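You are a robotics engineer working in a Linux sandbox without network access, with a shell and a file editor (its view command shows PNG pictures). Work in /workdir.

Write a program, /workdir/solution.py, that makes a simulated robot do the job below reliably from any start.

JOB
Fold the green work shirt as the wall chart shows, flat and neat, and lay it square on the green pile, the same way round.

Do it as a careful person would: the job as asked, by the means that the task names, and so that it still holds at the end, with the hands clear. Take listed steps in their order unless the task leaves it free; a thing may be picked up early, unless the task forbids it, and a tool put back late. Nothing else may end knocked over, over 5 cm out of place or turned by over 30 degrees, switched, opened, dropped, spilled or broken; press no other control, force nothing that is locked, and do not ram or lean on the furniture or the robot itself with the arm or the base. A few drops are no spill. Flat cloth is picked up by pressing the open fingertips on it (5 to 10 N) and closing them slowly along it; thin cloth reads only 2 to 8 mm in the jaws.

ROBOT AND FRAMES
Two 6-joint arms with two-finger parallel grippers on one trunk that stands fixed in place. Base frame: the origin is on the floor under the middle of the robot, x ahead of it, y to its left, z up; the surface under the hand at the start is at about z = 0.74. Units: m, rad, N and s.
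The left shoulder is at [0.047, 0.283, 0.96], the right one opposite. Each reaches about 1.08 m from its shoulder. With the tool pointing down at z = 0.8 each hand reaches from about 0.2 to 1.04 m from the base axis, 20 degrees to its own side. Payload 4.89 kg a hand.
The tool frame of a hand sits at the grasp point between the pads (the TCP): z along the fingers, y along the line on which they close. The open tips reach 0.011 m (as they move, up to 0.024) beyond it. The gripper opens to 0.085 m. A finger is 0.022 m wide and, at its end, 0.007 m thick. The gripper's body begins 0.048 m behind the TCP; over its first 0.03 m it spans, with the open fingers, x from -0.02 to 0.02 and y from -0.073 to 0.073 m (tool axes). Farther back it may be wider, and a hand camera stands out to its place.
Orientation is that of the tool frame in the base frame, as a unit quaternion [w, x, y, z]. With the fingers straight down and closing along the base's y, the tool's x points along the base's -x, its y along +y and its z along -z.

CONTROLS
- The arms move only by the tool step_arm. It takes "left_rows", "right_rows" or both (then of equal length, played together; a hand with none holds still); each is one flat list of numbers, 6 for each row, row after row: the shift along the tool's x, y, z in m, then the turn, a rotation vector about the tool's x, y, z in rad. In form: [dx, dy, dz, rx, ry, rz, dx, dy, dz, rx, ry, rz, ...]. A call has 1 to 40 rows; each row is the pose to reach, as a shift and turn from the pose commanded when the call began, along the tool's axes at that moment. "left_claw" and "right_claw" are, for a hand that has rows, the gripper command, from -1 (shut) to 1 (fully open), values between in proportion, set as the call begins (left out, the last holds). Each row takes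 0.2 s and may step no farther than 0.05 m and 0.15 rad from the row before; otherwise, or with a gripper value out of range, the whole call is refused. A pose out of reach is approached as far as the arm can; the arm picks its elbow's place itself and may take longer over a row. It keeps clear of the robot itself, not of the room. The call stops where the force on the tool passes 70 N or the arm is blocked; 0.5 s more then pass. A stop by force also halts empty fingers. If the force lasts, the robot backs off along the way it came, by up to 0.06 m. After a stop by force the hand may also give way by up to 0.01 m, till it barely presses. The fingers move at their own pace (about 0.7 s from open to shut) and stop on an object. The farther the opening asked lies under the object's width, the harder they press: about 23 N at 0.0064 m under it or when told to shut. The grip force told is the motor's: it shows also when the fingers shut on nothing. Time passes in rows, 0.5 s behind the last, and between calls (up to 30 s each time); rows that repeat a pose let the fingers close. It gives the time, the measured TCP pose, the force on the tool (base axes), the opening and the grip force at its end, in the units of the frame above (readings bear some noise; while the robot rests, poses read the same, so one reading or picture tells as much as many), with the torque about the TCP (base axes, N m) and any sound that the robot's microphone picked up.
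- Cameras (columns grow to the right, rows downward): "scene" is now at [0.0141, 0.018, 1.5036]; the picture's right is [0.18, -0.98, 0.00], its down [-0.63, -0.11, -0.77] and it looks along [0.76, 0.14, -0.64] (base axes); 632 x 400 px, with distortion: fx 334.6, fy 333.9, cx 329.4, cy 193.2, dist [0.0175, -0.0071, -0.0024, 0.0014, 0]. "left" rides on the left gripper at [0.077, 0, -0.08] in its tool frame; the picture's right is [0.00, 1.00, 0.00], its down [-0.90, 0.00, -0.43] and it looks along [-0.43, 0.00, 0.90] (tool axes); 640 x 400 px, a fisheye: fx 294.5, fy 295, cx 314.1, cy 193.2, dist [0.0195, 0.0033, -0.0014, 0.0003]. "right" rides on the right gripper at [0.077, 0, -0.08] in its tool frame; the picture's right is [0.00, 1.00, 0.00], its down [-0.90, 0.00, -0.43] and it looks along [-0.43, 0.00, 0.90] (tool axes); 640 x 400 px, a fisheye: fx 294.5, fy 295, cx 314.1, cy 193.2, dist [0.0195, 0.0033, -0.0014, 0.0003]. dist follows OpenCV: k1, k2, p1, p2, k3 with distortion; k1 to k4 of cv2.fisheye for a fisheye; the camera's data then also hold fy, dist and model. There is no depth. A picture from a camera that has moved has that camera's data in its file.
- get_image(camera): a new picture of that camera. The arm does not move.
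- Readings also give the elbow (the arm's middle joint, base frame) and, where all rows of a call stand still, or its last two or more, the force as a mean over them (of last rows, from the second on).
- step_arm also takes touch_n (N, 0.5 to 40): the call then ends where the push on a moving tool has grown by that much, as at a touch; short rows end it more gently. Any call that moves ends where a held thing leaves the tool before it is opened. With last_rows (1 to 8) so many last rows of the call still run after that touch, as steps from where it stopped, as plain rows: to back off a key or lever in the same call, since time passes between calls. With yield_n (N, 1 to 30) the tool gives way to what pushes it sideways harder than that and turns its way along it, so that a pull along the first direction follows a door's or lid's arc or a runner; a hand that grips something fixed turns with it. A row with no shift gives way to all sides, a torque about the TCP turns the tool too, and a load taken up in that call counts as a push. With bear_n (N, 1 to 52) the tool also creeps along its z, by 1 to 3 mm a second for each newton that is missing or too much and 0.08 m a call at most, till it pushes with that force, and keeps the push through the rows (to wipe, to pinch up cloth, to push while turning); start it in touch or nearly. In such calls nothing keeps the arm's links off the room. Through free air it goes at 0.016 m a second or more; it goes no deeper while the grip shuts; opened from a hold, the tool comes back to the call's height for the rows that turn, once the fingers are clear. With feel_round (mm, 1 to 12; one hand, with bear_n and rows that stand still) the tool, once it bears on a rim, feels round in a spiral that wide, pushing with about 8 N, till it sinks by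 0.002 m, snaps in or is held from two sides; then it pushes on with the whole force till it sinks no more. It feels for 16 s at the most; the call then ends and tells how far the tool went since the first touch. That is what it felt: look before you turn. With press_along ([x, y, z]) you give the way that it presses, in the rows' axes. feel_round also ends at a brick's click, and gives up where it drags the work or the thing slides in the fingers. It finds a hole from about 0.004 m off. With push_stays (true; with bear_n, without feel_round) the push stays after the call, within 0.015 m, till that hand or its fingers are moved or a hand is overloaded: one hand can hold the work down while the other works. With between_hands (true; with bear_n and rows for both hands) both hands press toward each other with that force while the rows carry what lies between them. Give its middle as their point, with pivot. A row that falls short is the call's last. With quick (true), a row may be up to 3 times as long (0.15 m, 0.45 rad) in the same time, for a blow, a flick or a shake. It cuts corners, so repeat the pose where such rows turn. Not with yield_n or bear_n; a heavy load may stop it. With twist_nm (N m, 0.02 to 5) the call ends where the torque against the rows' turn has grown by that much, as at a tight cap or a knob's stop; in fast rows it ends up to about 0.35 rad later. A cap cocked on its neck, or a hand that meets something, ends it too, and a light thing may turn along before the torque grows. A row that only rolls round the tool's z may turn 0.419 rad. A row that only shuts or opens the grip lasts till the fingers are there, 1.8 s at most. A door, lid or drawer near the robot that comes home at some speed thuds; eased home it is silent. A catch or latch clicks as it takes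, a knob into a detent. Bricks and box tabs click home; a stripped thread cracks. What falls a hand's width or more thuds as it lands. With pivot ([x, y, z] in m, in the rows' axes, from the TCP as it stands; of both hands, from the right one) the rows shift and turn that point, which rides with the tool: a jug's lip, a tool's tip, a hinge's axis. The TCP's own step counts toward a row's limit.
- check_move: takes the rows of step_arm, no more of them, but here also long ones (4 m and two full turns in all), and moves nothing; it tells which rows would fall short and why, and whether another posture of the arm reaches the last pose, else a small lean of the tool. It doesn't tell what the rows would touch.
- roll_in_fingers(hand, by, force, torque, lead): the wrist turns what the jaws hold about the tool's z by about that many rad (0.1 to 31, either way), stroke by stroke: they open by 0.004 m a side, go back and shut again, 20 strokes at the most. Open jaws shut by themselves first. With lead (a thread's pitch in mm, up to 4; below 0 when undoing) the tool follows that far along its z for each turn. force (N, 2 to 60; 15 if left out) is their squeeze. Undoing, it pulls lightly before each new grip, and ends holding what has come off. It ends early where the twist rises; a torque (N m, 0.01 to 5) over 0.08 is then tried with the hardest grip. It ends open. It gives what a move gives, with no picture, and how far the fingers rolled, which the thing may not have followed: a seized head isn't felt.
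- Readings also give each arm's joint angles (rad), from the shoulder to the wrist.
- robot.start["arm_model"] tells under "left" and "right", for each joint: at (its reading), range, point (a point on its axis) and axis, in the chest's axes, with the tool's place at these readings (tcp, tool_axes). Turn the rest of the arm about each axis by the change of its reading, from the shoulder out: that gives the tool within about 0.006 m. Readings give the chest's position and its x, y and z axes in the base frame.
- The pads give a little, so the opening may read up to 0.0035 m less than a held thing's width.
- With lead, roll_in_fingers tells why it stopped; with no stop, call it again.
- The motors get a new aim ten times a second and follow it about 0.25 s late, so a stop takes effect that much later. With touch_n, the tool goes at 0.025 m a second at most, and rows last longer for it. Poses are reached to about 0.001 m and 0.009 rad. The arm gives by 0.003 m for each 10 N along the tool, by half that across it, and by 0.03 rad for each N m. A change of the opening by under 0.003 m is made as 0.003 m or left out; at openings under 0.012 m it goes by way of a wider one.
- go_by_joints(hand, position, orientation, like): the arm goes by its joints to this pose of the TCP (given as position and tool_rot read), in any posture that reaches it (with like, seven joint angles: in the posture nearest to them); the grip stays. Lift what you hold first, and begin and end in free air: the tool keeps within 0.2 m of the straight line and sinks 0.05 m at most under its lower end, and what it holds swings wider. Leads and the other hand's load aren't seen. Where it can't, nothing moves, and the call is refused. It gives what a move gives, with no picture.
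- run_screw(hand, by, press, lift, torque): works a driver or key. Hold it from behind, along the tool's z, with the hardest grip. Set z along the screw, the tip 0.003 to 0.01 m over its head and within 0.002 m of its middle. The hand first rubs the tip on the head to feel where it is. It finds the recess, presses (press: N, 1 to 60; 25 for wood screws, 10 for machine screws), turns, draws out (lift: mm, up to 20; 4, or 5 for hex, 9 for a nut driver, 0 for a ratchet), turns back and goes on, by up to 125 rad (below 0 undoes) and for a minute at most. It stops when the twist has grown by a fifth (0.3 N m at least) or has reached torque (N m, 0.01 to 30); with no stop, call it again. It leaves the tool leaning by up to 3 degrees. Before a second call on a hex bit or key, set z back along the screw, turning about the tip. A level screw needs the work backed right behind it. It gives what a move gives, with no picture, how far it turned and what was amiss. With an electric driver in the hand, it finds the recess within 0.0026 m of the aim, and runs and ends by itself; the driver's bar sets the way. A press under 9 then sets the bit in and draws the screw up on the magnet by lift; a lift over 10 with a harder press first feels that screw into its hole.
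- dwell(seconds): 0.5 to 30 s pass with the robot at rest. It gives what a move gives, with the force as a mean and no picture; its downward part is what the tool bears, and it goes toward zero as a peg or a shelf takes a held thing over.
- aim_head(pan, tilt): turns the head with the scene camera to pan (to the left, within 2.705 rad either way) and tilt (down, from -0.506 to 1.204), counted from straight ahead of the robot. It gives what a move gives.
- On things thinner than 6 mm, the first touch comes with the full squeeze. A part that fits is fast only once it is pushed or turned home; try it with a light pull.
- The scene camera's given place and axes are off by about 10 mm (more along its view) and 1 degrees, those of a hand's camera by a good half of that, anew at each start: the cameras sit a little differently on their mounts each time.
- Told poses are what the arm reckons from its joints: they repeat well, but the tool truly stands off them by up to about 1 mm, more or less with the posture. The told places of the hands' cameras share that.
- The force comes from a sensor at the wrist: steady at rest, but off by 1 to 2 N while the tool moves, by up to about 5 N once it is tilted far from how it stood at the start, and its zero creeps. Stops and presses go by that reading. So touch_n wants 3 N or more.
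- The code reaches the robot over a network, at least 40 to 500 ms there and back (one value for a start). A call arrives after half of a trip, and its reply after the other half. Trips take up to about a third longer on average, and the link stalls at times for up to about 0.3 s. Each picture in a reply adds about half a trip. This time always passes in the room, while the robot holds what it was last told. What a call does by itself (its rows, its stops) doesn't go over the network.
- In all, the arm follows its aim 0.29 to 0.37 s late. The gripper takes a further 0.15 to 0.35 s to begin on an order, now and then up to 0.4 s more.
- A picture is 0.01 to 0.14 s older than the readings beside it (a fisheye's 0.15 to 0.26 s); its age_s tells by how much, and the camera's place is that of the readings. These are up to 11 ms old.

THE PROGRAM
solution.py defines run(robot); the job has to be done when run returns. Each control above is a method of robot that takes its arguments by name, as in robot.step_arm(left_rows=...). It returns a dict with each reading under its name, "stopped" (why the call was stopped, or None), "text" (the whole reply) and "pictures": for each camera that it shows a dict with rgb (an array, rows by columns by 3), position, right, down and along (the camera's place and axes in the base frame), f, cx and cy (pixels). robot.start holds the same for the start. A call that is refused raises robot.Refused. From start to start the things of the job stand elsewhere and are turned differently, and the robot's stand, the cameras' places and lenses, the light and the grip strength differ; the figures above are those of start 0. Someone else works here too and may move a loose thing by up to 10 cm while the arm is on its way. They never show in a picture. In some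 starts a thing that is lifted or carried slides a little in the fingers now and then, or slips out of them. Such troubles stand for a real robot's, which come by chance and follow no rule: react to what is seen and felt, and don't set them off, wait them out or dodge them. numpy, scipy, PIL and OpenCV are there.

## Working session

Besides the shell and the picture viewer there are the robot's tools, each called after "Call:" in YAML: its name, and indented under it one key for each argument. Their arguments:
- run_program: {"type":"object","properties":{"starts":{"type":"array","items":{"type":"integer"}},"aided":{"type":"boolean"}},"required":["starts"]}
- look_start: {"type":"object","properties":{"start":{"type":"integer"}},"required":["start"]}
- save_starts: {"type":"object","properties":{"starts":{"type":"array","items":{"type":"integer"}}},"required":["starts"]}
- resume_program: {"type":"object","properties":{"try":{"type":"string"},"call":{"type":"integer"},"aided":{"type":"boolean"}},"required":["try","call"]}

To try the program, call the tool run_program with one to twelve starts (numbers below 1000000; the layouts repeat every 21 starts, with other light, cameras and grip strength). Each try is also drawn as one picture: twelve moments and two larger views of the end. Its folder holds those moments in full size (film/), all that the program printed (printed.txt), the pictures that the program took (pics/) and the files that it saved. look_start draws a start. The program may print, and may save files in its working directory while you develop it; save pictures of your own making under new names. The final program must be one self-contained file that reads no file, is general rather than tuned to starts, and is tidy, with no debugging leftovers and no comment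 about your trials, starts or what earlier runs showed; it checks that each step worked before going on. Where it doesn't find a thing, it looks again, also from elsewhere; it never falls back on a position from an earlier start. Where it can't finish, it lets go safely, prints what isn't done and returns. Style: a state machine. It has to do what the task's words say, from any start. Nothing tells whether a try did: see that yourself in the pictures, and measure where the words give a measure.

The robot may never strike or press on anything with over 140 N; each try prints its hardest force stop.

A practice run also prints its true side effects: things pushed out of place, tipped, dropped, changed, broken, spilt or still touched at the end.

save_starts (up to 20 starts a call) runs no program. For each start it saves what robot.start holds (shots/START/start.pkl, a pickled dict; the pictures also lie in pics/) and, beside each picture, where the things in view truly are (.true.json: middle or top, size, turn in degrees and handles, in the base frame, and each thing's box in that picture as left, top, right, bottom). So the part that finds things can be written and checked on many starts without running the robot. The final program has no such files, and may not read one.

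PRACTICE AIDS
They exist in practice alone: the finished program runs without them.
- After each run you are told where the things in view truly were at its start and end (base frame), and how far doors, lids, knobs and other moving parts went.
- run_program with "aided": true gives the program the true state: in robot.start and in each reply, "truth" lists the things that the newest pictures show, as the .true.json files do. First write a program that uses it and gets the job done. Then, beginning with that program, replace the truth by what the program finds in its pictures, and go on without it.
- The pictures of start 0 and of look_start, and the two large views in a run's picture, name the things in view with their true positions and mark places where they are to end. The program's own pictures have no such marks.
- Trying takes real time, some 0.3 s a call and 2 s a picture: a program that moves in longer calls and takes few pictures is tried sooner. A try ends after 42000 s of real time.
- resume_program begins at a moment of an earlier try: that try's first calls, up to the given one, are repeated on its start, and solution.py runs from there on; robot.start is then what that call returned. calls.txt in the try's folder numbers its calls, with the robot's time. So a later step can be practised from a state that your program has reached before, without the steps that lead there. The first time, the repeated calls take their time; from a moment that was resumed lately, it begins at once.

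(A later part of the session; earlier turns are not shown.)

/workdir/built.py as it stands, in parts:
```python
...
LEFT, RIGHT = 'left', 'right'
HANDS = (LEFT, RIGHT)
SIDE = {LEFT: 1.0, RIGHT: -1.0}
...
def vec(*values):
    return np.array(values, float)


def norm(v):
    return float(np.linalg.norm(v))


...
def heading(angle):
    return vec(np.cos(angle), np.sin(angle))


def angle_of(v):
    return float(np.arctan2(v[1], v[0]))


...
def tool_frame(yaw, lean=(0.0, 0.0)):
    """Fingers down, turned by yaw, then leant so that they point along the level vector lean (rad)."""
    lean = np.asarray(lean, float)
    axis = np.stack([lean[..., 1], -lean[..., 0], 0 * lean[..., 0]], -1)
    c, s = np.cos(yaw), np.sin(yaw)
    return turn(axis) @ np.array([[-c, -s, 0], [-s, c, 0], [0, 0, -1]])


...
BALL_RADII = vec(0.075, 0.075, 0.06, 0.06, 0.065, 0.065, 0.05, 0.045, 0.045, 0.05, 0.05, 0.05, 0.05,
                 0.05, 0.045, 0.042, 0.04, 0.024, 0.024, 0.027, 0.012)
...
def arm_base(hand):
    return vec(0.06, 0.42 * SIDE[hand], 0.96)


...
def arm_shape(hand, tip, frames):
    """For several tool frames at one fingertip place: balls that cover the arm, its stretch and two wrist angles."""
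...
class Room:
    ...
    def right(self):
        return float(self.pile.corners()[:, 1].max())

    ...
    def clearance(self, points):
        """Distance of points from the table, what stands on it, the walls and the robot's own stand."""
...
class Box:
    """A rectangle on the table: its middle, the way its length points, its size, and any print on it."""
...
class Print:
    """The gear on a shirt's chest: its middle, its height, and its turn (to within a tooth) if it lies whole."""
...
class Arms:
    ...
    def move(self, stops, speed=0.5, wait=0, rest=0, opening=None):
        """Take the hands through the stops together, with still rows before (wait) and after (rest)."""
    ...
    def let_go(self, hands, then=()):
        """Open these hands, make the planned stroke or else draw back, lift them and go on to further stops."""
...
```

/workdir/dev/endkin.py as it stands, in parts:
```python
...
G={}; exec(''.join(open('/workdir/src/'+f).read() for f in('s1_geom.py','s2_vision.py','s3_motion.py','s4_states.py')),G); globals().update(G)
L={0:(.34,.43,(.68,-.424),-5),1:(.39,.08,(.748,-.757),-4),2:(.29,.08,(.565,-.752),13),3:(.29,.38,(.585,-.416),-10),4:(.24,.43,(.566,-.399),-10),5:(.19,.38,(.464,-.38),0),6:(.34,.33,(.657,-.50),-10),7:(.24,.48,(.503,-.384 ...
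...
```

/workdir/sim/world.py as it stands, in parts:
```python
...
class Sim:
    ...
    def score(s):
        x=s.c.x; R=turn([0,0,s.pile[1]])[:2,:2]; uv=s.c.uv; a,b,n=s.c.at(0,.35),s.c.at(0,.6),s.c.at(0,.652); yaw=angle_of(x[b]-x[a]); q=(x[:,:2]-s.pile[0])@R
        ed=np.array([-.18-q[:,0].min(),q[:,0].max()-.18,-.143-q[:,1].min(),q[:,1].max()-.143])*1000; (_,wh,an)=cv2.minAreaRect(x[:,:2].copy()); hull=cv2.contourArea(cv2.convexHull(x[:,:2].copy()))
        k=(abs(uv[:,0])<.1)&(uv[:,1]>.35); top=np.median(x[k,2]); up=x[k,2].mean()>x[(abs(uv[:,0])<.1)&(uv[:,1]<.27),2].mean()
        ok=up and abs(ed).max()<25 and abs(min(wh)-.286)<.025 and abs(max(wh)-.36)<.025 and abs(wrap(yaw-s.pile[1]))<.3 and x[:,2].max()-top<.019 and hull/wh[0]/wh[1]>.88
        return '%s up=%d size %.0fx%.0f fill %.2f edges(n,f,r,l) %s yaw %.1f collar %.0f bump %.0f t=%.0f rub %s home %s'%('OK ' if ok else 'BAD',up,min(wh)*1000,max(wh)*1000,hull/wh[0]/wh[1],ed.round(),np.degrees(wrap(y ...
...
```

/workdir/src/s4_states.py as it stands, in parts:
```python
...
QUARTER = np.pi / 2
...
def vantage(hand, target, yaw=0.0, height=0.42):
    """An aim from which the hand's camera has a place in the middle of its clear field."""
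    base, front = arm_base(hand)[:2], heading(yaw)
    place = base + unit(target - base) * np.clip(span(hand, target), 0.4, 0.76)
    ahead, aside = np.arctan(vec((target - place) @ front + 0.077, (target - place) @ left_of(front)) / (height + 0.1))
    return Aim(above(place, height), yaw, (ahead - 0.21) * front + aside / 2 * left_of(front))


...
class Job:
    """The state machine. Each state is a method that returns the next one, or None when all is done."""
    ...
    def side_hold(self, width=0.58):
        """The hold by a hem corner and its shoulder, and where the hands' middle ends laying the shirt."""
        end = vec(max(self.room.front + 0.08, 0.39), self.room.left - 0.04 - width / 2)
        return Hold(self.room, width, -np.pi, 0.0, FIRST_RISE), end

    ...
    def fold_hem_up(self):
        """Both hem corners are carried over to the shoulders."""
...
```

```bash
cd /workdir/dev; cat > hemkin.py <<'EOF'
"""kinematics of fold_hem_up with ideal perception in all layouts"""
import sys
src=open('/workdir/dev/endkin.py').read().split("def trial")[0]; exec(src)
class Flat:
    def __init__(s,origin,w): s.o,s.w=origin,w
    def profile(s,*a): return np.array([(t,s.w) for t in np.arange(.03,.45,.01)])
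    def tip(s,score,reach=0):
        P=np.array([s.o,s.o+[s.w,0.012]]); return P[np.argmax(score(P))],None
def trial(n,shift=(0,0),verbose=False,over={}):
    G.update(over)
    xf,yp,pc,yaw=L[n]; job=Job(Bot); room=job.room; arms=job.arms
    room.front,room.back,room.wall,room.left,room.tall=xf,xf+.79,yp-1.034,yp+.004,yp+.175
    a=np.radians(yaw); pc=vec(*pc); room.pile=Box(pc,a,.36,.286,Print(pc-.027*heading(a),.034,a)); w=dict(apart=9,clear=9,stretch=0,near=9,side=0,roll=0); rows=[0]; on=[False]
    def play(track,opening=None,**feel):
        for i in range(len(next(iter(track.values())))):
            rows[0]+=1; old={h:(arms.position[h],arms.yaw[h],arms.lean[h]) for h in HANDS}
            for t in(.5,1):
                B={}
                for h in HANDS:
                    p,y,l=[o+(q-o)*t for o,q in zip(old[h],track[h][i])] if h in track else old[h]
                    b,st,sw,ro=[x[0] for x in arm_shape(h,p,tool_frame(y,l)[None])]; B[h]=b
                    ro+=2*np.pi*np.round((angle_of(p-arm_base(h))-y-ro)/(2*np.pi))
                    if on[0]: w['clear']=min(w['clear'],(room.clearance(b[2:-1])-BALL_RADII[2:-1]).min()); w['stretch']=max(w['stretch'],st); w['near']=min(w['near'],st); w['side']=max(w['side'],abs(sw)); w['roll']=max(w['roll'],abs(ro))
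                D=np.linalg.norm(B[LEFT][:,None]-B[RIGHT],axis=2)-BALL_RADII[:,None]-BALL_RADII
                if on[0]: w['apart']=min(w['apart'],D.min())
            for h in track: arms.position[h],arms.yaw[h],arms.lean[h]=track[h][i]
            if verbose and on[0]: print({h[0]:(arms.position[h].round(2).tolist(),round(float(arms.yaw[h]),2),arms.lean[h].round(2).tolist()) for h in HANDS},round(D.min(),3),[int(v) for v in np.unravel_index(D.argmin(),D.shape)])
    arms.play=play; arms.read_pose=lambda *a,**k:None
    end=job.side_hold(.62)[1]
    origin=vec(end[0]-.025,end[1]+.31-.002)+shift; up=vec(0,-1.); across=vec(1.,0)
    job.shirt_at=origin+.33*up+.13*across
    def inspect():
        arms.move([{hand: vantage(hand, job.shirt_at + [0.0, 0.17 * SIDE[hand]], -SIDE[hand]*QUARTER) for hand in HANDS}]); on[0]=True
        return Flat(origin,.255)
    job.inspect=inspect; job.measure_from_hem=lambda s:(origin,up,across); out=[]
    mid=job.shirt_at.copy()
    try:
        job.fold_hem_up(); out.append('near '+min(HANDS,key=lambda h:arms.position[h][0])); out.append('drag%.2f'%(job.shirt_at[1]-(origin[1]-.485)))
        out.append('gap%.2f'%(job.shirt_at[1]-.18-room.right()))
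        arms.let_go(HANDS,[{hand: vantage(hand, t, -SIDE[hand]*QUARTER) for hand,t in {LEFT:job.shirt_at+[0,.12],RIGHT:(job.shirt_at+[0,-.25]+room.pile.middle)/2}.items()}])
    except Unlike as e: out.append('UNLIKE '+str(e))
    print(n,origin.round(2),*out,'rows',rows[0],'|',*[f'{k}={v:.3f}' for k,v in w.items()],flush=True)
if __name__=='__main__':
    o=eval(sys.argv[2]) if len(sys.argv)>2 else {}
    for n in eval(sys.argv[1]): trial(n,**o)
EOF
python hemkin.py "range(21)"; python hemkin.py "[5,18]" "dict(verbose=True)" | cut -c1-200
```

```text
0 [0.4  0.39] near right drag0.07 gap0.06 rows 50 | apart=0.027 clear=-0.028 stretch=0.808 near=0.240 side=0.656 roll=1.659
1 [0.44 0.04] near left drag0.08 gap0.06 rows 51 | apart=0.022 clear=-0.000 stretch=0.797 near=0.436 side=0.608 roll=2.169
2 [0.36 0.04] near right drag0.11 gap0.06 rows 51 | apart=0.048 clear=0.017 stretch=0.804 near=0.221 side=0.392 roll=2.863
3 [0.36 0.34] near left drag0.13 gap0.05 rows 51 | apart=-0.081 clear=-0.026 stretch=0.829 near=0.194 side=0.737 roll=1.648
4 [0.36 0.39] UNLIKE the cloth is out of reach rows 6 | apart=9.000 clear=9.000 stretch=0.000 near=9.000 side=0.000 roll=0.000
5 [0.36 0.34] near left drag0.13 gap0.04 rows 51 | apart=-0.081 clear=-0.026 stretch=0.829 near=0.194 side=0.737 roll=1.616
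6 [0.4  0.29] near left drag0.11 gap0.06 rows 50 | apart=0.014 clear=0.009 stretch=0.804 near=0.185 side=0.663 roll=1.792
7 [0.36 0.44] UNLIKE the cloth is out of reach rows 6 | apart=9.000 clear=9.000 stretch=0.000 near=9.000 side=0.000 roll=0.000
8 [0.36 0.34] near left drag0.09 gap0.06 rows 50 | apart=-0.001 clear=-0.005 stretch=0.823 near=0.192 side=0.616 roll=1.735
9 [ 0.5  -0.01] near left drag0.12 gap0.09 rows 52 | apart=0.028 clear=0.001 stretch=0.802 near=0.489 side=0.570 roll=2.170
10 [0.36 0.34] near left drag0.13 gap0.03 rows 51 | apart=-0.081 clear=-0.026 stretch=0.829 near=0.194 side=0.737 roll=1.650
11 [0.44 0.14] near left drag0.13 gap0.03 rows 51 | apart=0.037 clear=0.012 stretch=0.800 near=0.345 side=0.622 roll=1.959
12 [0.36 0.14] near left drag0.11 gap0.06 rows 50 | apart=0.037 clear=0.003 stretch=0.787 near=0.309 side=0.617 roll=2.078
13 [0.36 0.34] near left drag0.07 gap0.06 rows 50 | apart=-0.002 clear=-0.002 stretch=0.810 near=0.191 side=0.605 roll=1.772
14 [0.36 0.29] near left drag0.13 gap0.05 rows 51 | apart=0.005 clear=-0.001 stretch=0.810 near=0.195 side=0.609 roll=1.750
15 [0.36 0.34] near left drag0.09 gap0.06 rows 50 | apart=-0.001 clear=-0.005 stretch=0.824 near=0.192 side=0.617 roll=1.708
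16 [0.4  0.29] near left drag0.08 gap0.06 rows 51 | apart=0.038 clear=0.006 stretch=0.808 near=0.198 side=0.715 roll=1.853
17 [0.36 0.34] near left drag0.07 gap0.06 rows 50 | apart=-0.002 clear=-0.000 stretch=0.806 near=0.191 side=0.601 roll=1.808
18 [0.4  0.39] near right drag0.13 gap0.04 rows 52 | apart=-0.025 clear=-0.107 stretch=0.808 near=0.275 side=0.747 roll=1.511
19 [0.4  0.29] near left drag0.10 gap0.06 rows 51 | apart=0.017 clear=0.010 stretch=0.804 near=0.199 side=0.659 roll=1.802
20 [0.36 0.29] near left drag0.08 gap0.06 rows 51 | apart=0.039 clear=0.003 stretch=0.809 near=0.203 side=0.712 roll=1.855
{'l': ([0.48, 0.21, 1.11], -1.31, [0.0, 0.03]), 'r': ([0.51, -0.07, 1.11], 1.31, [0.0, -0.03])} 0.165 [12, 12]
{'l': ([0.46, 0.23, 1.06], -1.05, [0.0, 0.0]), 'r': ([0.53, 0.01, 1.06], 1.05, [0.0, 0.0])} 0.132 [12, 12]
{'l': ([0.44, 0.26, 1.01], -0.79, [0.0, 0.0]), 'r': ([0.54, 0.09, 1.01], 0.79, [0.0, 0.0])} 0.091 [16, 18]
{'l': ([0.43, 0.28, 0.96], -0.52, [0.0, 0.0]), 'r': ([0.56, 0.18, 0.96], 0.52, [0.0, 0.0])} 0.069 [12, 12]
{'l': ([0.41, 0.31, 0.91], -0.26, [0.13, 0.0]), 'r': ([0.58, 0.26, 0.91], 0.26, [0.1, 0.0])} 0.043 [16, 19]
{'l': ([0.39, 0.33, 0.86], 0.0, [0.25, 0.0]), 'r': ([0.59, 0.34, 0.86], 0.0, [0.2, 0.0])} 0.051 [16, 19]
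{'l': ([0.39, 0.33, 0.78], 0.0, [0.1, 0.0]), 'r': ([0.59, 0.34, 0.78], 0.0, [0.15, 0.0])} 0.035 [13, 11]
{'l': ([0.39, 0.33, 0.75], 0.0, [0.1, 0.0]), 'r': ([0.59, 0.34, 0.75], 0.0, [0.15, 0.0])} 0.035 [13, 11]
{'l': ([0.39, 0.33, 0.74], 0.0, [0.1, 0.0]), 'r': ([0.59, 0.34, 0.74], 0.0, [0.1, 0.0])} 0.046 [13, 11]
{'l': ([0.39, 0.33, 0.74], 0.0, [0.1, 0.0]), 'r': ([0.59, 0.34, 0.74], 0.0, [0.1, 0.0])} 0.046 [13, 11]
{'l': ([0.38, 0.33, 0.76], 0.0, [0.05, 0.0]), 'r': ([0.6, 0.34, 0.76], 0.0, [0.2, 0.0])} 0.032 [13, 11]
{'l': ([0.38, 0.35, 0.79], 0.0, [-0.09, 0.0]), 'r': ([0.6, 0.37, 0.79], 0.0, [0.4, 0.0])} -0.025 [13, 11]
{'l': ([0.38, 0.38, 0.82], 0.0, [-0.22, 0.0]), 'r': ([0.6, 0.39, 0.82], 0.0, [0.6, 0.0])} -0.077 [13, 12]
{'l': ([0.38, 0.4, 0.85], 0.0, [-0.36, 0.0]), 'r': ([0.6, 0.42, 0.85], 0.0, [0.8, 0.0])} -0.081 [14, 13]
{'l': ([0.38, 0.43, 0.88], 0.0, [-0.5, 0.0]), 'r': ([0.6, 0.44, 0.88], 0.0, [1.0, 0.0])} -0.058 [15, 13]
{'l': ([0.38, 0.39, 0.9], 0.0, [-0.32, 0.04]), 'r': ([0.6, 0.4, 0.9], 0.0, [0.73, 0.1])} -0.077 [14, 13]
{'l': ([0.38, 0.35, 0.92], 0.0, [-0.14, 0.08]), 'r': ([0.6, 0.36, 0.92], 0.0, [0.45, 0.21])} -0.031 [12, 12]
{'l': ([0.38, 0.31, 0.94], 0.0, [0.04, 0.11]), 'r': ([0.6, 0.32, 0.94], 0.0, [0.18, 0.31])} 0.055 [16, 19]
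{'l': ([0.38, 0.27, 0.94], 0.0, [0.04, 0.14]), 'r': ([0.6, 0.29, 0.94], 0.0, [0.14, 0.3])} 0.057 [13, 11]
{'l': ([0.38, 0.24, 0.95], 0.0, [0.05, 0.17]), 'r': ([0.6, 0.25, 0.95], 0.0, [0.09, 0.29])} 0.058 [13, 11]
{'l': ([0.38, 0.2, 0.96], 0.0, [0.05, 0.2]), 'r': ([0.6, 0.21, 0.96], 0.0, [0.05, 0.28])} 0.06 [13, 11]
{'l': ([0.38, 0.16, 0.97], 0.0, [0.05, 0.23]), 'r': ([0.6, 0.18, 0.97], 0.0, [0.0, 0.27])} 0.064 [13, 11]
{'l': ([0.38, 0.12, 0.96], 0.0, [0.06, 0.26]), 'r': ([0.6, 0.14, 0.96], 0.0, [-0.02, 0.29])} 0.064 [13, 11]
{'l': ([0.38, 0.09, 0.95], 0.0, [0.06, 0.29]), 'r': ([0.6, 0.1, 0.95], 0.0, [-0.03, 0.31])} 0.064 [13, 11]
{'l': ([0.38, 0.05, 0.94], 0.0, [0.06, 0.32]), 'r': ([0.6, 0.06, 0.94], 0.0, [-0.05, 0.33])} 0.065 [12, 11]
{'l': ([0.38, 0.01, 0.94], 0.0, [0.06, 0.35]), 'r': ([0.6, 0.03, 0.94], 0.0, [-0.06, 0.35])} 0.065 [12, 11]
{'l': ([0.38, -0.02, 0.91], 0.0, [0.06, 0.35]), 'r': ([0.6, -0.01, 0.91], 0.0, [-0.04, 0.43])} 0.059 [13, 11]
{'l': ([0.38, -0.06, 0.88], 0.0, [0.06, 0.35]), 'r': ([0.6, -0.05, 0.88], 0.0, [-0.02, 0.5])} 0.054 [13, 11]
{'l': ([0.38, -0.1, 0.85], 0.0, [0.06, 0.35]), 'r': ([0.6, -0.08, 0.85], 0.0, [0.0, 0.57])} 0.05 [13, 11]
{'l': ([0.38, -0.12, 0.81], 0.0, [-0.12, 0.5]), 'r': ([0.6, -0.1, 0.81], 0.0, [-0.21, 0.65])} 0.044 [12, 11]
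{'l': ([0.38, -0.14, 0.77], 0.0, [-0.31, 0.65]), 'r': ([0.6, -0.12, 0.77], 0.0, [-0.42, 0.73])} 0.053 [12, 11]
{'l': ([0.38, -0.14, 0.77], 0.0, [-0.31, 0.65]), 'r': ([0.6, -0.12, 0.77], 0.0, [-0.42, 0.73])} 0.053 [12, 11]
{'l': ([0.38, -0.14, 0.77], 0.0, [-0.31, 0.65]), 'r': ([0.6, -0.12, 0.77], 0.0, [-0.42, 0.73])} 0.053 [12, 11]
{'l': ([0.38, -0.14, 0.77], 0.0, [-0.31, 0.65]), 'r': ([0.6, -0.12, 0.77], 0.0, [-0.42, 0.73])} 0.053 [12, 11]
{'l': ([0.38, -0.17, 0.77], 0.0, [-0.26, 0.38]), 'r': ([0.6, -0.15, 0.77], 0.0, [-0.38, 0.43])} 0.052 [12, 11]
{'l': ([0.38, -0.2, 0.76], 0.0, [-0.22, 0.1]), 'r': ([0.6, -0.18, 0.76], 0.0, [-0.34, 0.12])} 0.055 [12, 11]
{'l': ([0.33, -0.2, 0.85], 0.0, [-0.1, -0.07]), 'r': ([0.65, -0.18, 0.85], 0.0, [-0.1, 0.07])} 0.104 [12, 3]
{'l': ([0.36, -0.15, 0.9], -0.26, [-0.05, -0.04]), 'r': ([0.62, -0.2, 0.9], 0.26, [-0.05, 0.04])} 0.086 [12, 11]
{'l': ([0.39, -0.1, 0.95], -0.52, [0.0, 0.0]), 'r': ([0.6, -0.23, 0.95], 0.52, [0.0, 0.0])} 0.079 [12, 11]
{'l': ([0.42, -0.05, 1.0], -0.79, [0.0, 0.02]), 'r': ([0.57, -0.25, 1.0], 0.79, [0.0, -0.02])} 0.109 [12, 11]
{'l': ([0.44, 0.01, 1.06], -1.05, [0.0, 0.04]), 'r': ([0.54, -0.27, 1.06], 1.05, [0.0, -0.04])} 0.162 [12, 11]
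{'l': ([0.47, 0.06, 1.11], -1.31, [0.0, 0.05]), 'r': ([0.51, -0.3, 1.11], 1.31, [0.0, -0.05])} 0.226 [12, 12]
{'l': ([0.5, 0.11, 1.16], -1.57, [0.0, 0.06]), 'r': ([0.48, -0.32, 1.16], 1.57, [0.0, -0.06])} 0.293 [12, 12]
{'l': ([0.5, 0.11, 1.16], -1.57, [0.0, 0.06]), 'r': ([0.48, -0.32, 1.16], 1.57, [0.0, -0.06])} 0.293 [12, 12]
{'l': ([0.5, 0.11, 1.16], -1.57, [0.0, 0.06]), 'r': ([0.48, -0.32, 1.16], 1.57, [0.0, -0.06])} 0.293 [12, 12]
5 [0.36 0.34] near left drag0.13 gap0.04 rows 51 | apart=-0.081 clear=-0.026 stretch=0.829 near=0.194 side=0.737 roll=1.616
{'l': ([0.54, 0.26, 1.11], -1.31, [0.0, 0.03]), 'r': ([0.51, -0.03, 1.11], 1.31, [0.0, -0.03])} 0.169 [12, 12]
{'l': ([0.56, 0.29, 1.06], -1.05, [0.0, 0.0]), 'r': ([0.49, 0.05, 1.06], 1.05, [0.0, 0.0])} 0.134 [11, 12]
{'l': ([0.57, 0.31, 1.01], -0.79, [0.0, 0.0]), 'r': ([0.47, 0.14, 1.01], 0.79, [0.02, 0.06])} 0.088 [11, 13]
{'l': ([0.59, 0.34, 0.96], -0.52, [0.0, 0.0]), 'r': ([0.46, 0.22, 0.96], 0.52, [0.04, 0.11])} 0.049 [11, 13]
{'l': ([0.61, 0.37, 0.91], -0.26, [-0.1, 0.0]), 'r': ([0.44, 0.3, 0.91], 0.26, [0.04, 0.06])} 0.027 [11, 12]
{'l': ([0.62, 0.39, 0.86], 0.0, [-0.2, 0.0]), 'r': ([0.42, 0.38, 0.86], 0.0, [0.05, 0.0])} 0.044 [8, 12]
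{'l': ([0.62, 0.39, 0.78], 0.0, [-0.2, 0.0]), 'r': ([0.42, 0.38, 0.78], 0.0, [0.0, 0.0])} 0.049 [8, 12]
{'l': ([0.62, 0.39, 0.75], 0.0, [-0.2, 0.0]), 'r': ([0.42, 0.38, 0.75], 0.0, [0.0, 0.0])} 0.053 [8, 12]
{'l': ([0.62, 0.39, 0.74], 0.0, [-0.2, 0.0]), 'r': ([0.42, 0.38, 0.74], 0.0, [0.0, 0.0])} 0.054 [8, 12]
{'l': ([0.62, 0.39, 0.74], 0.0, [-0.2, 0.0]), 'r': ([0.42, 0.38, 0.74], 0.0, [0.0, 0.0])} 0.054 [8, 12]
{'l': ([0.63, 0.39, 0.76], 0.0, [-0.15, 0.0]), 'r': ([0.41, 0.38, 0.76], 0.0, [-0.05, 0.0])} 0.05 [8, 12]
{'l': ([0.63, 0.42, 0.79], 0.0, [-0.12, 0.0]), 'r': ([0.41, 0.4, 0.79], 0.0, [0.19, 0.0])} 0.058 [2, 11]
{'l': ([0.63, 0.44, 0.82], 0.0, [-0.1, 0.0]), 'r': ([0.41, 0.43, 0.82], 0.0, [0.43, 0.0])} 0.013 [2, 11]
{'l': ([0.63, 0.47, 0.85], 0.0, [-0.07, 0.0]), 'r': ([0.41, 0.45, 0.85], 0.0, [0.66, 0.0])} -0.009 [2, 11]
{'l': ([0.63, 0.49, 0.88], 0.0, [-0.05, 0.0]), 'r': ([0.41, 0.48, 0.88], 0.0, [0.9, 0.0])} 0.003 [1, 11]
{'l': ([0.63, 0.46, 0.89], 0.0, [-0.05, 0.03]), 'r': ([0.41, 0.45, 0.89], 0.0, [0.68, 0.12])} -0.025 [2, 11]
{'l': ([0.63, 0.43, 0.91], 0.0, [-0.04, 0.06]), 'r': ([0.41, 0.42, 0.91], 0.0, [0.45, 0.24])} 0.021 [2, 11]
{'l': ([0.63, 0.4, 0.92], 0.0, [-0.04, 0.09]), 'r': ([0.41, 0.39, 0.92], 0.0, [0.23, 0.36])} 0.084 [3, 11]
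{'l': ([0.63, 0.37, 0.94], 0.0, [-0.04, 0.11]), 'r': ([0.41, 0.36, 0.94], 0.0, [0.0, 0.48])} 0.067 [11, 13]
{'l': ([0.63, 0.34, 0.94], 0.0, [-0.03, 0.15]), 'r': ([0.41, 0.32, 0.94], 0.0, [0.02, 0.45])} 0.062 [11, 13]
{'l': ([0.63, 0.3, 0.95], 0.0, [-0.02, 0.19]), 'r': ([0.41, 0.29, 0.95], 0.0, [0.03, 0.42])} 0.058 [11, 13]
{'l': ([0.63, 0.26, 0.96], 0.0, [-0.01, 0.23]), 'r': ([0.41, 0.25, 0.96], 0.0, [0.05, 0.39])} 0.055 [11, 13]
{'l': ([0.63, 0.23, 0.97], 0.0, [0.0, 0.27]), 'r': ([0.41, 0.21, 0.97], 0.0, [0.06, 0.35])} 0.054 [11, 13]
{'l': ([0.63, 0.19, 0.96], 0.0, [0.0, 0.3]), 'r': ([0.41, 0.17, 0.96], 0.0, [0.05, 0.37])} 0.053 [11, 13]
{'l': ([0.63, 0.15, 0.95], 0.0, [0.0, 0.34]), 'r': ([0.41, 0.14, 0.95], 0.0, [0.03, 0.38])} 0.053 [11, 13]
{'l': ([0.63, 0.11, 0.94], 0.0, [0.0, 0.37]), 'r': ([0.41, 0.1, 0.94], 0.0, [0.02, 0.39])} 0.052 [11, 12]
{'l': ([0.63, 0.08, 0.94], 0.0, [0.0, 0.41]), 'r': ([0.41, 0.06, 0.94], 0.0, [0.0, 0.41])} 0.05 [11, 12]
{'l': ([0.63, 0.04, 0.91], 0.0, [0.0, 0.46]), 'r': ([0.41, 0.03, 0.91], 0.0, [0.0, 0.46])} 0.056 [11, 12]
{'l': ([0.63, 0.0, 0.88], 0.0, [0.0, 0.52]), 'r': ([0.41, -0.01, 0.88], 0.0, [0.0, 0.52])} 0.063 [11, 12]
{'l': ([0.63, -0.03, 0.85], 0.0, [0.0, 0.57]), 'r': ([0.41, -0.05, 0.85], 0.0, [0.0, 0.57])} 0.069 [11, 12]
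{'l': ([0.63, -0.05, 0.81], 0.0, [0.0, 0.59]), 'r': ([0.41, -0.07, 0.81], 0.0, [0.0, 0.59])} 0.071 [19, 16]
{'l': ([0.63, -0.07, 0.77], 0.0, [0.0, 0.6]), 'r': ([0.41, -0.09, 0.77], 0.0, [0.0, 0.6])} 0.071 [19, 16]
{'l': ([0.63, -0.07, 0.77], 0.0, [0.0, 0.6]), 'r': ([0.41, -0.09, 0.77], 0.0, [0.0, 0.6])} 0.071 [19, 16]
{'l': ([0.63, -0.07, 0.77], 0.0, [0.0, 0.6]), 'r': ([0.41, -0.09, 0.77], 0.0, [0.0, 0.6])} 0.071 [19, 16]
{'l': ([0.63, -0.07, 0.77], 0.0, [0.0, 0.6]), 'r': ([0.41, -0.09, 0.77], 0.0, [0.0, 0.6])} 0.071 [19, 16]
{'l': ([0.63, -0.1, 0.77], 0.0, [0.02, 0.36]), 'r': ([0.41, -0.12, 0.77], 0.0, [0.02, 0.36])} 0.066 [11, 12]
{'l': ([0.63, -0.13, 0.76], 0.0, [0.04, 0.11]), 'r': ([0.41, -0.15, 0.76], 0.0, [0.04, 0.11])} 0.062 [11, 12]
{'l': ([0.68, -0.13, 0.85], 0.0, [0.0, 0.0]), 'r': ([0.36, -0.15, 0.85], 0.0, [0.0, 0.0])} 0.147 [11, 12]
{'l': ([0.66, -0.08, 0.9], -0.26, [0.0, 0.01]), 'r': ([0.4, -0.17, 0.9], 0.26, [0.0, -0.01])} 0.119 [11, 12]
{'l': ([0.63, -0.03, 0.95], -0.52, [0.0, 0.02]), 'r': ([0.43, -0.19, 0.95], 0.52, [0.0, -0.02])} 0.123 [11, 12]
{'l': ([0.6, 0.01, 1.0], -0.79, [0.0, 0.03]), 'r': ([0.46, -0.21, 1.0], 0.79, [0.0, -0.03])} 0.15 [12, 12]
{'l': ([0.58, 0.06, 1.06], -1.05, [0.0, 0.04]), 'r': ([0.5, -0.23, 1.06], 1.05, [0.0, -0.04])} 0.181 [12, 12]
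{'l': ([0.55, 0.11, 1.11], -1.31, [0.0, 0.05]), 'r': ([0.53, -0.25, 1.11], 1.31, [0.0, -0.05])} 0.232 [12, 12]
{'l': ([0.53, 0.16, 1.16], -1.57, [0.0, 0.06]), 'r': ([0.56, -0.27, 1.16], 1.57, [0.0, -0.06])} 0.295 [12, 12]
{'l': ([0.53, 0.16, 1.16], -1.57, [0.0, 0.06]), 'r': ([0.56, -0.27, 1.16], 1.57, [0.0, -0.06])} 0.295 [12, 12]
{'l': ([0.53, 0.16, 1.16], -1.57, [0.0, 0.06]), 'r': ([0.56, -0.27, 1.16], 1.57, [0.0, -0.06])} 0.295 [12, 12]
18 [0.4  0.39] near right drag0.13 gap0.04 rows 52 | apart=-0.025 clear=-0.107 stretch=0.808 near=0.275 side=0.747 roll=1.511
```

```bash
cd /workdir/dev; cat stage.py | head -50; python stage.py 017 measure_packet 22,23,30,32,34,35 "dict(cols=3)"; grep -n "HEM_GRIP\|HEM_END" src_016/s4_states.py | head; sed -n '/def fold_hem_up/,/return self.measure/p' src_008/s4_states.py
```

```text
"""stage.py batch state [starts] -> pics/a.png: merged top views at the look of a state, with truth."""
import sys,pickle,os; from rv import *
def get(run):
    return Run(run)
def merged(R,ns,mid,hx,hy,k=700,h=.005,gain=1.):
    px,py=int(2*hx*k),int(2*hy*k)
    g=np.stack(np.meshgrid(mid[0]+(px/2-np.arange(px))/k,mid[1]+(py/2-np.arange(py))/k,indexing='ij'),-1).astype('f4')
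    best=np.full((px,py),-9.);out=np.zeros((px,py,3),'u1')
    for n in ns:
        v=R.view(n); u,w=v.pixels(np.dstack([g,np.full((px,py),TABLE+h,'f4')]))
        wood=np.exp(v.wood[2]); im=np.clip(cv2.remap(v.picture['rgb'],u,w,cv2.INTER_CUBIC)*(gain*175/wood),0,255).astype('u1')[...,::-1]
        d=np.linalg.norm(np.dstack([g-v.place[:2],np.full((px,py),v.place[2]-TABLE)]),axis=2)
        fing=cv2.remap(grown((v.kinds==UNSEEN)|(v.kinds==THING)&(np.arange(400)[:,None]>215),3).astype('u1'),u,w,cv2.INTER_NEAREST)
        sc=np.where((u>2)&(u<637)&(w>2)&(w<397),-d-2*fing,-8)
        m=sc>best; out[m]=im[m]; best[m]=sc[m]
    class T: pass
    t=T(); t.im=np.ascontiguousarray(out); t.p=lambda q:(int(round(py/2-(q[1]-mid[1])*k)),int(round(px/2-(q[0]-mid[0])*k)))
    t.dot=lambda q,c=(0,0,255),r=2:cv2.circle(t.im,t.p(q),r,c,-1)
    t.line=lambda a,b,c=(0,255,255):cv2.line(t.im,t.p(a),t.p(b),c,1)
    t.text=lambda s,y=16:cv2.putText(t.im,s,(4,y),0,.5,(0,255,255),1)
    def grip(pos,yaw,op=.045):
        for s in(-1,1): m=vec(*pos[:2])+s*left_of(heading(yaw))*op/2; t.line(m-.011*heading(yaw),m+.011*heading(yaw))
    t.grip=grip
    return t
def looks(R,state,which=0):
    """hand pictures of the which-th visit to a state, taken after the hands were raised"""
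    ns=[n for n in sorted(R.state) if R.state[n]==state]; visits=[]
    log=open(f'/workdir/runs/{R.run}/log.txt').read().split('\n'); cur=None; out=[]; n=0; moved=False
    for l in log:
        if l.startswith('====='):
            cur=[] if l.split()[1]==state else None; moved=False
            if cur is not None: out.append(cur)
        m=re.match(r'#(\d+) \S+ (\S+) rows=\d+ (\{.*\})',l)
        if m and cur is not None:
            if m[2]=='step_arm': moved=True
            elif moved and 'scene' not in m[3]: cur.append(int(m[1]))
    return out[which] if len(out)>which else []
if __name__=='__main__':
    b,state=sys.argv[1:3]; starts=sys.argv[3].split(',') if len(sys.argv)>3 and sys.argv[3]!='all' else sorted((d.split('start')[1] for d in glob.glob(f'/workdir/runs/{b}_*')),key=int)
    o=dict(k=700,cols=3,hx=.3,hy=.4,h=.005,which=0); o.update(eval(sys.argv[4]) if len(sys.argv)>4 else {})
    ims=[]
    for s in starts:
        R=Run(f'{b}_start{s}'); ns=looks(R,state,o['which'])
        if not ns: continue
        T=R.T[ns[-1]]; P=np.array(T['own_corners']+[T['neck']])[:,:2]; mid=(P.min(0)+P.max(0))/2
        if state=='square_up': mid=R.room.pile.middle
        t=merged(R,ns,mid,o['hx'],o['hy'],o['k'],o['h'])
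        for q in P: t.dot(q)
        for n,p in R.pinch.items():
            if R.state.get(n)==state and n>ns[0] and n<ns[-1]+3:
22 [72, 73] own [[0.521, -0.559, 0.006], [0.69, -0.514, 0.008], [0.523, -0.436, 0.017], [0.631, -0.446, 0.005]] neck [0.603, -0.559, 0.742]
23 [68, 69] own [[0.461, -0.488, 0.004], [0.637, -0.48, 0.015], [0.432, -0.375, 0.017], [0.534, -0.409, 0.005]] neck [0.473, -0.517, 0.742]
30 [71, 72] own [[0.563, -0.569, 0.01], [0.717, -0.479, 0.008], [0.579, -0.455, 0.026], [0.698, -0.425, 0.009]] neck [0.664, -0.564, 0.742]
32 [72, 73] own [[0.559, -0.359, 0.014], [0.686, -0.348, 0.015], [0.517, -0.259, 0.019], [0.626, -0.287, 0.005]] neck [0.567, -0.396, 0.742]
34 [69, 70] own [[0.439, -0.235, 0.007], [0.574, -0.261, 0.006], [0.456, -0.143, 0.019], [0.563, -0.171, 0.005]] neck [0.494, -0.28, 0.742]
35 [72, 73] own [[0.432, -0.233, 0.005], [0.551, -0.25, 0.006], [0.429, -0.111, 0.018], [0.54, -0.157, 0.012]] neck [0.466, -0.264, 0.742]
302:        corners = [self.spot(shape.tip(lambda points: points @ (sign * across - up))[0] - sign * HEM_GRIP[0] * across,
303:                             up, HEM_GRIP[1], 0.005).turned(QUARTER) for sign in (-1, 1)]
304:        travel = HEM_END - 2 * np.mean([(grip.position[:2] - origin) @ up for grip in corners]) - HEM_LOSS
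318:        arms.pinch(grips, stops[-4::3], HEM_GRIP[2])
619:HEM_GRIP, HEM_END, HEM_H, HEM_STROKE, HEM_SPREAD, HEM_REST = (0.028, 0.012, 0.04), 0.625, 0.032, (0.06, -0.012, 0.0), 0.023, 0
    def fold_hem_up(self):
        """Both hem corners are carried over to the shoulders."""
        arms, shape = self.arms, self.inspect()
        origin, up, across = self.measure_from_hem(shape)
        widths = shape.profile(origin, up, across, 0.03, 0.45)[:, 1]
        expect(len(widths) >= 20 and np.percentile(abs(widths - STRIP_WIDTH), 90) < 0.035,
               'the sides are not folded to width')
        corners = [self.spot(shape.tip(lambda points: points @ (sign * across - up))[0], unit(up - sign * across), CORNER_INSET, 0.005)
                   for sign in (-1, 1)]
        hem_end = 2 * (COLLAR_AT - FOLDED_LENGTH)
        plans = []
        for grips in (dict(zip(HANDS, corners)), dict(zip(HANDS, corners[::-1]))):
            paths = {hand: fold_arc(self.room, grip, up, hem_end - 2 * (grip.position[:2] - origin) @ up - HEM_LOSS, 0.035, HEM_LEAN)
                     for hand, grip in grips.items()}
            drag = max(0.0, *(span(hand, path[-1].position) - 1.03 for hand, path in paths.items())) * 1.15
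            if drag:
                paths = {hand: [grips[hand].shifted(*(-up * (drag + 0.02)), 0.07 + 0.55 * drag)]
                         + [aim.shifted(*(-up * drag), 0) for aim in path[1:]] for hand, path in paths.items()}
            stops = as_stops(paths)
            plans.append((arms.choose_half_turns([grips, *stops[2::3]])[0] + 5 * drag, grips, stops, drag))
        _, grips, stops, drag = min(plans, key=lambda plan: plan[0])
        arms.pinch(grips, stops[2::3])
        arms.move([{hand: arms.here(hand).shifted(0, 0, 0.05) for hand in HANDS}, *stops], LAY_SPEED)
        self.shirt_at = origin + up * (COLLAR_AT - FOLDED_LENGTH / 2 - drag) + across * STRIP_WIDTH / 2
        return self.measure_packet
```

View /workdir/pics/a.png

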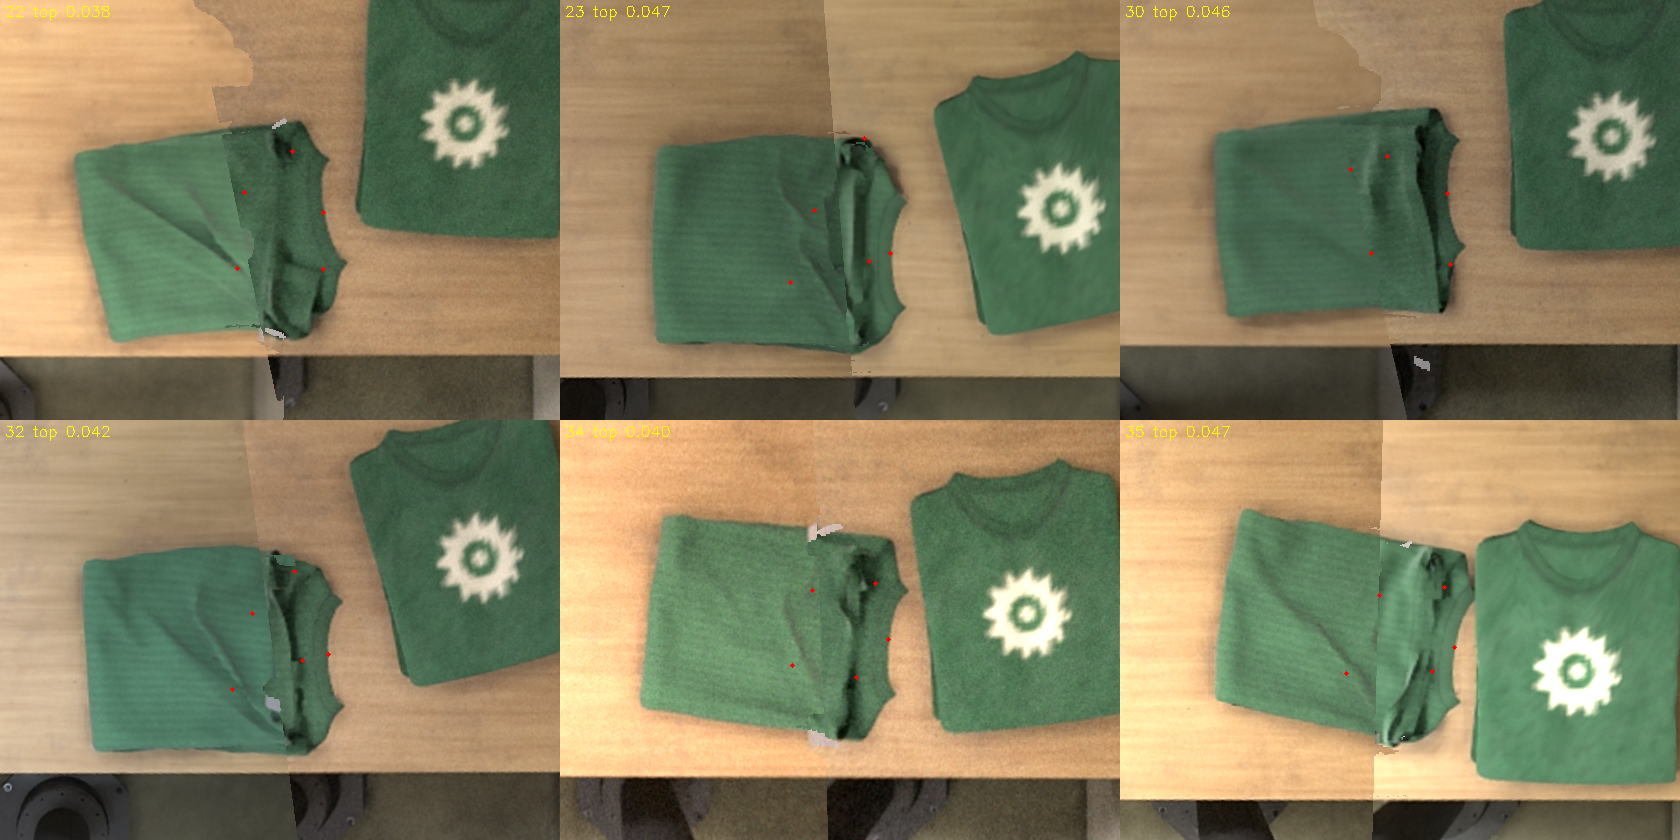

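```bash
cd /workdir/dev; cat c3.py | head -30; python c3.py 017; for s in 22 23 30 32 34 35 21; do echo "== $s"; awk '/===== fold_hem_up/{f=1} /===== measure_packet/{f=0} f' ../runs/017_start$s/log.txt | grep -E "pinch|^     (left|right)|step_arm" | cut -c1-110 | tail -n +4; done
```

```text
import sys,re,numpy as np,glob
def arr(o): return np.array(o[1])
for run in sys.argv[1:]:
  for d in sorted(glob.glob(f'/workdir/runs/{run}*')):
    S=[eval(l,{"array":lambda x:("__arr__",x)}) for l in open(d+'/states.txt')]
    for n,name,job,room in S:
        if name!='turn_over': continue
        j=job[2]; p=j['packet'][2]; mid,al,ac=arr(p['middle']),arr(p['along']),arr(p['across'])
        fold=mid-al*p['length']/2
        T=None;k=0
        for l in open(d+'/log.txt'):
            m=re.match(r'#(\d+)',l)
            if m:k=int(m[1])
            if k>n: break
            if l.strip().startswith("T {'name': 'green work"): T=eval(l.strip()[2:])
        sh={h:round(float((arr(v)-fold)@al),3) for h,v in j['shoulders'].items()}
        own=np.array(T['own_corners'])[:,:2]; cor=np.array(T['corners'])[:,:2]
        print(d.split('/')[-1],'w',round(p['width'],3),'P',sh,'hem',((own[:2]-fold)@al).round(3),'lat',((own[:2]-mid)@ac).round(3),'cor',np.sort((cor-fold)@al).round(3),'neck',round(float((np.array(T['neck'][:2])-fold)@al),3))
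017_start22 w 0.278 P {'left': 0.357, 'right': 0.348} hem [0.315 0.314] lat [-0.088  0.085] cor [0.009 0.01  0.337 0.346] neck 0.354
017_start23 w 0.291 P {'left': 0.349, 'right': 0.337} hem [0.308 0.296] lat [-0.031  0.149] cor [0.007 0.01  0.333 0.339] neck 0.348
017_start30 w 0.263 P {'left': 0.339, 'right': 0.352} hem [0.323 0.262] lat [-0.088  0.072] cor [0.006 0.008 0.311 0.343] neck 0.343
017_start32 w 0.281 P {'left': 0.357, 'right': 0.352} hem [0.303 0.308] lat [-0.029  0.112] cor [0.008 0.009 0.351 0.354] neck 0.357
017_start34 w 0.28 P {'left': 0.352, 'right': 0.352} hem [0.308 0.316] lat [-0.064  0.071] cor [0.01  0.015 0.333 0.341] neck 0.352
017_start35 w 0.277 P {'left': 0.35, 'right': 0.352} hem [0.318 0.315] lat [-0.054  0.068] cor [0.011 0.016 0.315 0.346] neck 0.348
== 22
     pinch {'left': ([0.486, 0.015, 0.745], 0.01), 'right': ([0.665, 0.029, 0.745], 0.01)}
#67 fold_hem_up step_arm rows=9 {'quick': True, 'left_claw': -0.05882352941176472, 'right_claw': -0.0588235294
     left [0.4865, 0.0154, 0.7673] F [-0.3, 1.4, 3.3] w 0.0403
     right [0.6719, 0.0292, 0.7679] F [-1.8, -0.4, 7.9] w 0.0403
#68 fold_hem_up step_arm rows=1 {'bear_n': 6.5, 'left_claw': -1.0, 'right_claw': -1.0} t=152.2 wall=5414 stopp
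     left [0.4866, 0.0149, 0.768] F [-1.1, 1.0, 7.5] w 0.0029
     right [0.6726, 0.0283, 0.7698] F [-0.9, -1.8, 7.1] w 0.004
#69 fold_hem_up step_arm rows=18 {'quick': True, 'left_claw': -1.0, 'right_claw': -1.0} t=157.2 wall=5548 stop
     left [0.4795, -0.4733, 0.7898] F [-1.7, -1.0, 0.3] w 0.0029
     right [0.6806, -0.4859, 0.7866] F [0.6, 2.2, 1.6] w 0.0036
== 23
     pinch {'left': ([0.575, 0.028, 0.745], 0.0), 'right': ([0.395, 0.018, 0.745], 0.0)}
#63 fold_hem_up step_arm rows=9 {'quick': True, 'left_claw': -0.05882352941176472, 'right_claw': -0.0588235294
     left [0.5747, 0.0286, 0.7685] F [-0.3, -0.1, 6.1] w 0.0402
     right [0.3905, 0.0182, 0.768] F [-0.2, 0.6, 4.3] w 0.0402
#64 fold_hem_up step_arm rows=1 {'bear_n': 6.5, 'left_claw': -1.0, 'right_claw': -1.0} t=111.3 wall=4109 stopp
     left [0.5755, 0.0291, 0.7701] F [1.2, 0.3, 7.2] w 0.0031
     right [0.3909, 0.0188, 0.7694] F [0.5, -1.3, 7.5] w 0.0027
#65 fold_hem_up step_arm rows=18 {'quick': True, 'left_claw': -1.0, 'right_claw': -1.0} t=115.8 wall=4314 stop
     left [0.5789, -0.4301, 0.7899] F [0.9, -0.2, -1.5] w 0.0027
     right [0.3829, -0.4651, 0.7865] F [3.2, -1.9, 1.6] w 0.0027
== 30
     pinch {'left': ([0.531, -0.03, 0.745], -0.01), 'right': ([0.721, -0.036, 0.745], -0.01)}
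#65 fold_hem_up step_arm rows=9 {'quick': True, 'left_claw': -0.05882352941176472, 'right_claw': -0.0588235294
     left [0.5309, -0.0299, 0.7671] F [-0.5, 0.0, 2.9] w 0.0402
     right [0.725, -0.0356, 0.7669] F [-1.4, 0.1, 4.0] w 0.0406
#66 fold_hem_up step_arm rows=1 {'bear_n': 6.5} t=123.3 wall=4564 stopped=None
     left [0.531, -0.0299, 0.7667] F [-0.9, 0.9, 4.4] w 0.0402
     right [0.7247, -0.0359, 0.7667] F [-0.4, 0.2, 4.8] w 0.0406
#67 fold_hem_up step_arm rows=1 {'bear_n': 6.5, 'left_claw': -1.0, 'right_claw': -1.0} t=125.6 wall=4658 stopp
     left [0.5313, -0.0305, 0.7681] F [-0.7, 1.1, 6.7] w 0.0051
     right [0.7256, -0.0363, 0.7682] F [-0.7, -1.5, 6.6] w 0.0035
#68 fold_hem_up step_arm rows=18 {'quick': True, 'left_claw': -1.0, 'right_claw': -1.0} t=129.9 wall=4835 stop
     left [0.5093, -0.4846, 0.7896] F [3.3, -0.2, 1.2] w 0.0047
     right [0.7267, -0.5159, 0.7864] F [-4.2, 1.1, 0.5] w 0.0035
== 32
     pinch {'left': ([0.484, 0.118, 0.745], 0.01), 'right': ([0.67, 0.123, 0.745], 0.01)}
#66 fold_hem_up step_arm rows=9 {'quick': True, 'left_claw': -0.05882352941176472, 'right_claw': -0.0588235294
     left [0.4833, 0.1179, 0.7666] F [0.2, 0.9, 2.0] w 0.04
     right [0.6733, 0.1238, 0.7674] F [-0.6, 1.2, 3.7] w 0.0405
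#67 fold_hem_up step_arm rows=1 {'bear_n': 6.5} t=128.8 wall=4736 stopped=None
     left [0.4832, 0.1179, 0.7661] F [0.3, 1.2, 4.3] w 0.04
     right [0.6735, 0.1235, 0.7669] F [-1.3, 1.0, 4.7] w 0.0407
#68 fold_hem_up step_arm rows=1 {'bear_n': 6.5, 'left_claw': -1.0, 'right_claw': -1.0} t=134.6 wall=4980 stopp
     left [0.4839, 0.117, 0.7676] F [-0.9, -1.6, 6.9] w 0.0048
     right [0.6737, 0.1238, 0.7688] F [-0.2, 1.3, 6.4] w 0.0055
#69 fold_hem_up step_arm rows=19 {'quick': True, 'left_claw': -1.0, 'right_claw': -1.0} t=139.2 wall=5147 stop
     left [0.4761, -0.3305, 0.7929] F [0.0, -0.2, -0.6] w 0.0044
     right [0.6853, -0.3373, 0.7865] F [-0.1, 2.1, -1.1] w 0.0023
== 34
     pinch {'left': ([0.39, 0.329, 0.745], 0.01), 'right': ([0.59, 0.341, 0.745], 0.01)}
#64 fold_hem_up step_arm rows=9 {'quick': True, 'left_claw': -0.05882352941176472, 'right_claw': -0.0588235294
     left [0.3869, 0.3284, 0.7669] F [-0.2, -0.2, 4.8] w 0.0408
     right [0.5879, 0.3415, 0.7669] F [-0.3, 0.7, 3.6] w 0.0405
#65 fold_hem_up step_arm rows=1 {'bear_n': 6.5, 'left_claw': -1.0, 'right_claw': -1.0} t=119.5 wall=4344 stopp
     left [0.387, 0.3277, 0.7685] F [-1.2, -1.7, 7.3] w 0.0035
     right [0.5876, 0.3405, 0.7685] F [-0.9, -0.9, 6.6] w 0.004
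#66 fold_hem_up step_arm rows=18 {'quick': True, 'left_claw': -1.0, 'right_claw': -1.0} t=123.9 wall=4512 stop
     left [0.3898, -0.1946, 0.7893] F [3.4, 1.7, 0.0] w 0.0035
     right [0.6149, -0.1844, 0.7847] F [-2.1, 0.0, 0.1] w 0.004
== 35
     pinch {'left': ([0.403, 0.268, 0.745], -0.05), 'right': ([0.597, 0.276, 0.745], -0.05)}
#66 fold_hem_up step_arm rows=9 {'quick': True, 'left_claw': -0.05882352941176472, 'right_claw': -0.0588235294
     left [0.402, 0.2679, 0.7672] F [-1.1, 0.1, 4.8] w 0.0399
     right [0.599, 0.2766, 0.7675] F [-0.1, 0.0, 1.7] w 0.0399
#67 fold_hem_up step_arm rows=1 {'bear_n': 6.5} t=127.5 wall=4708 stopped=None
     left [0.4019, 0.2681, 0.7673] F [-0.6, 0.5, 4.4] w 0.0399
     right [0.5988, 0.2767, 0.767] F [0.0, 0.3, 4.6] w 0.0399
#68 fold_hem_up step_arm rows=1 {'bear_n': 6.5, 'left_claw': -1.0, 'right_claw': -1.0} t=129.2 wall=4773 stopp
     left [0.4025, 0.2671, 0.7686] F [-0.4, 0.0, 8.6] w 0.0033
     right [0.5994, 0.2766, 0.7684] F [-1.0, -0.7, 7.0] w 0.0036
#69 fold_hem_up step_arm rows=19 {'quick': True, 'left_claw': -1.0, 'right_claw': -1.0} t=134.0 wall=4977 stop
     left [0.3728, -0.1927, 0.7887] F [0.2, 0.0, 0.7] w 0.0027
     right [0.5921, -0.1883, 0.783] F [0.2, 0.6, 0.6] w 0.0036
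== 21
     pinch {'left': ([0.619, 0.392, 0.745], 0.0), 'right': ([0.428, 0.372, 0.745], 0.0)}
#64 fold_hem_up step_arm rows=9 {'quick': True, 'left_claw': -0.05882352941176472, 'right_claw': -0.0588235294
     left [0.6229, 0.3925, 0.7673] F [-1.8, 0.2, 6.1] w 0.0408
     right [0.4276, 0.3727, 0.7667] F [-1.2, 0.5, 2.8] w 0.0399
#65 fold_hem_up step_arm rows=1 {'bear_n': 6.5} t=121.9 wall=4499 stopped=None
     left [0.6229, 0.3925, 0.7673] F [-1.5, 0.0, 6.2] w 0.0408
     right [0.4273, 0.3728, 0.7664] F [-1.0, 0.6, 4.1] w 0.0399
#66 fold_hem_up step_arm rows=1 {'bear_n': 6.5, 'left_claw': -1.0, 'right_claw': -1.0} t=123.5 wall=4563 stopp
     left [0.6234, 0.3917, 0.7691] F [-0.1, -0.7, 5.9] w 0.0032
     right [0.4273, 0.3727, 0.7677] F [-0.9, 1.2, 6.5] w 0.0032
#67 fold_hem_up step_arm rows=17 {'quick': True, 'left_claw': -1.0, 'right_claw': -1.0} t=127.8 wall=4722 stop
     left [0.626, -0.1399, 0.7893] F [-0.5, 0.0, 1.4] w 0.0032
     right [0.4177, -0.1653, 0.7873] F [1.1, 0.7, -0.4] w 0.0032
```

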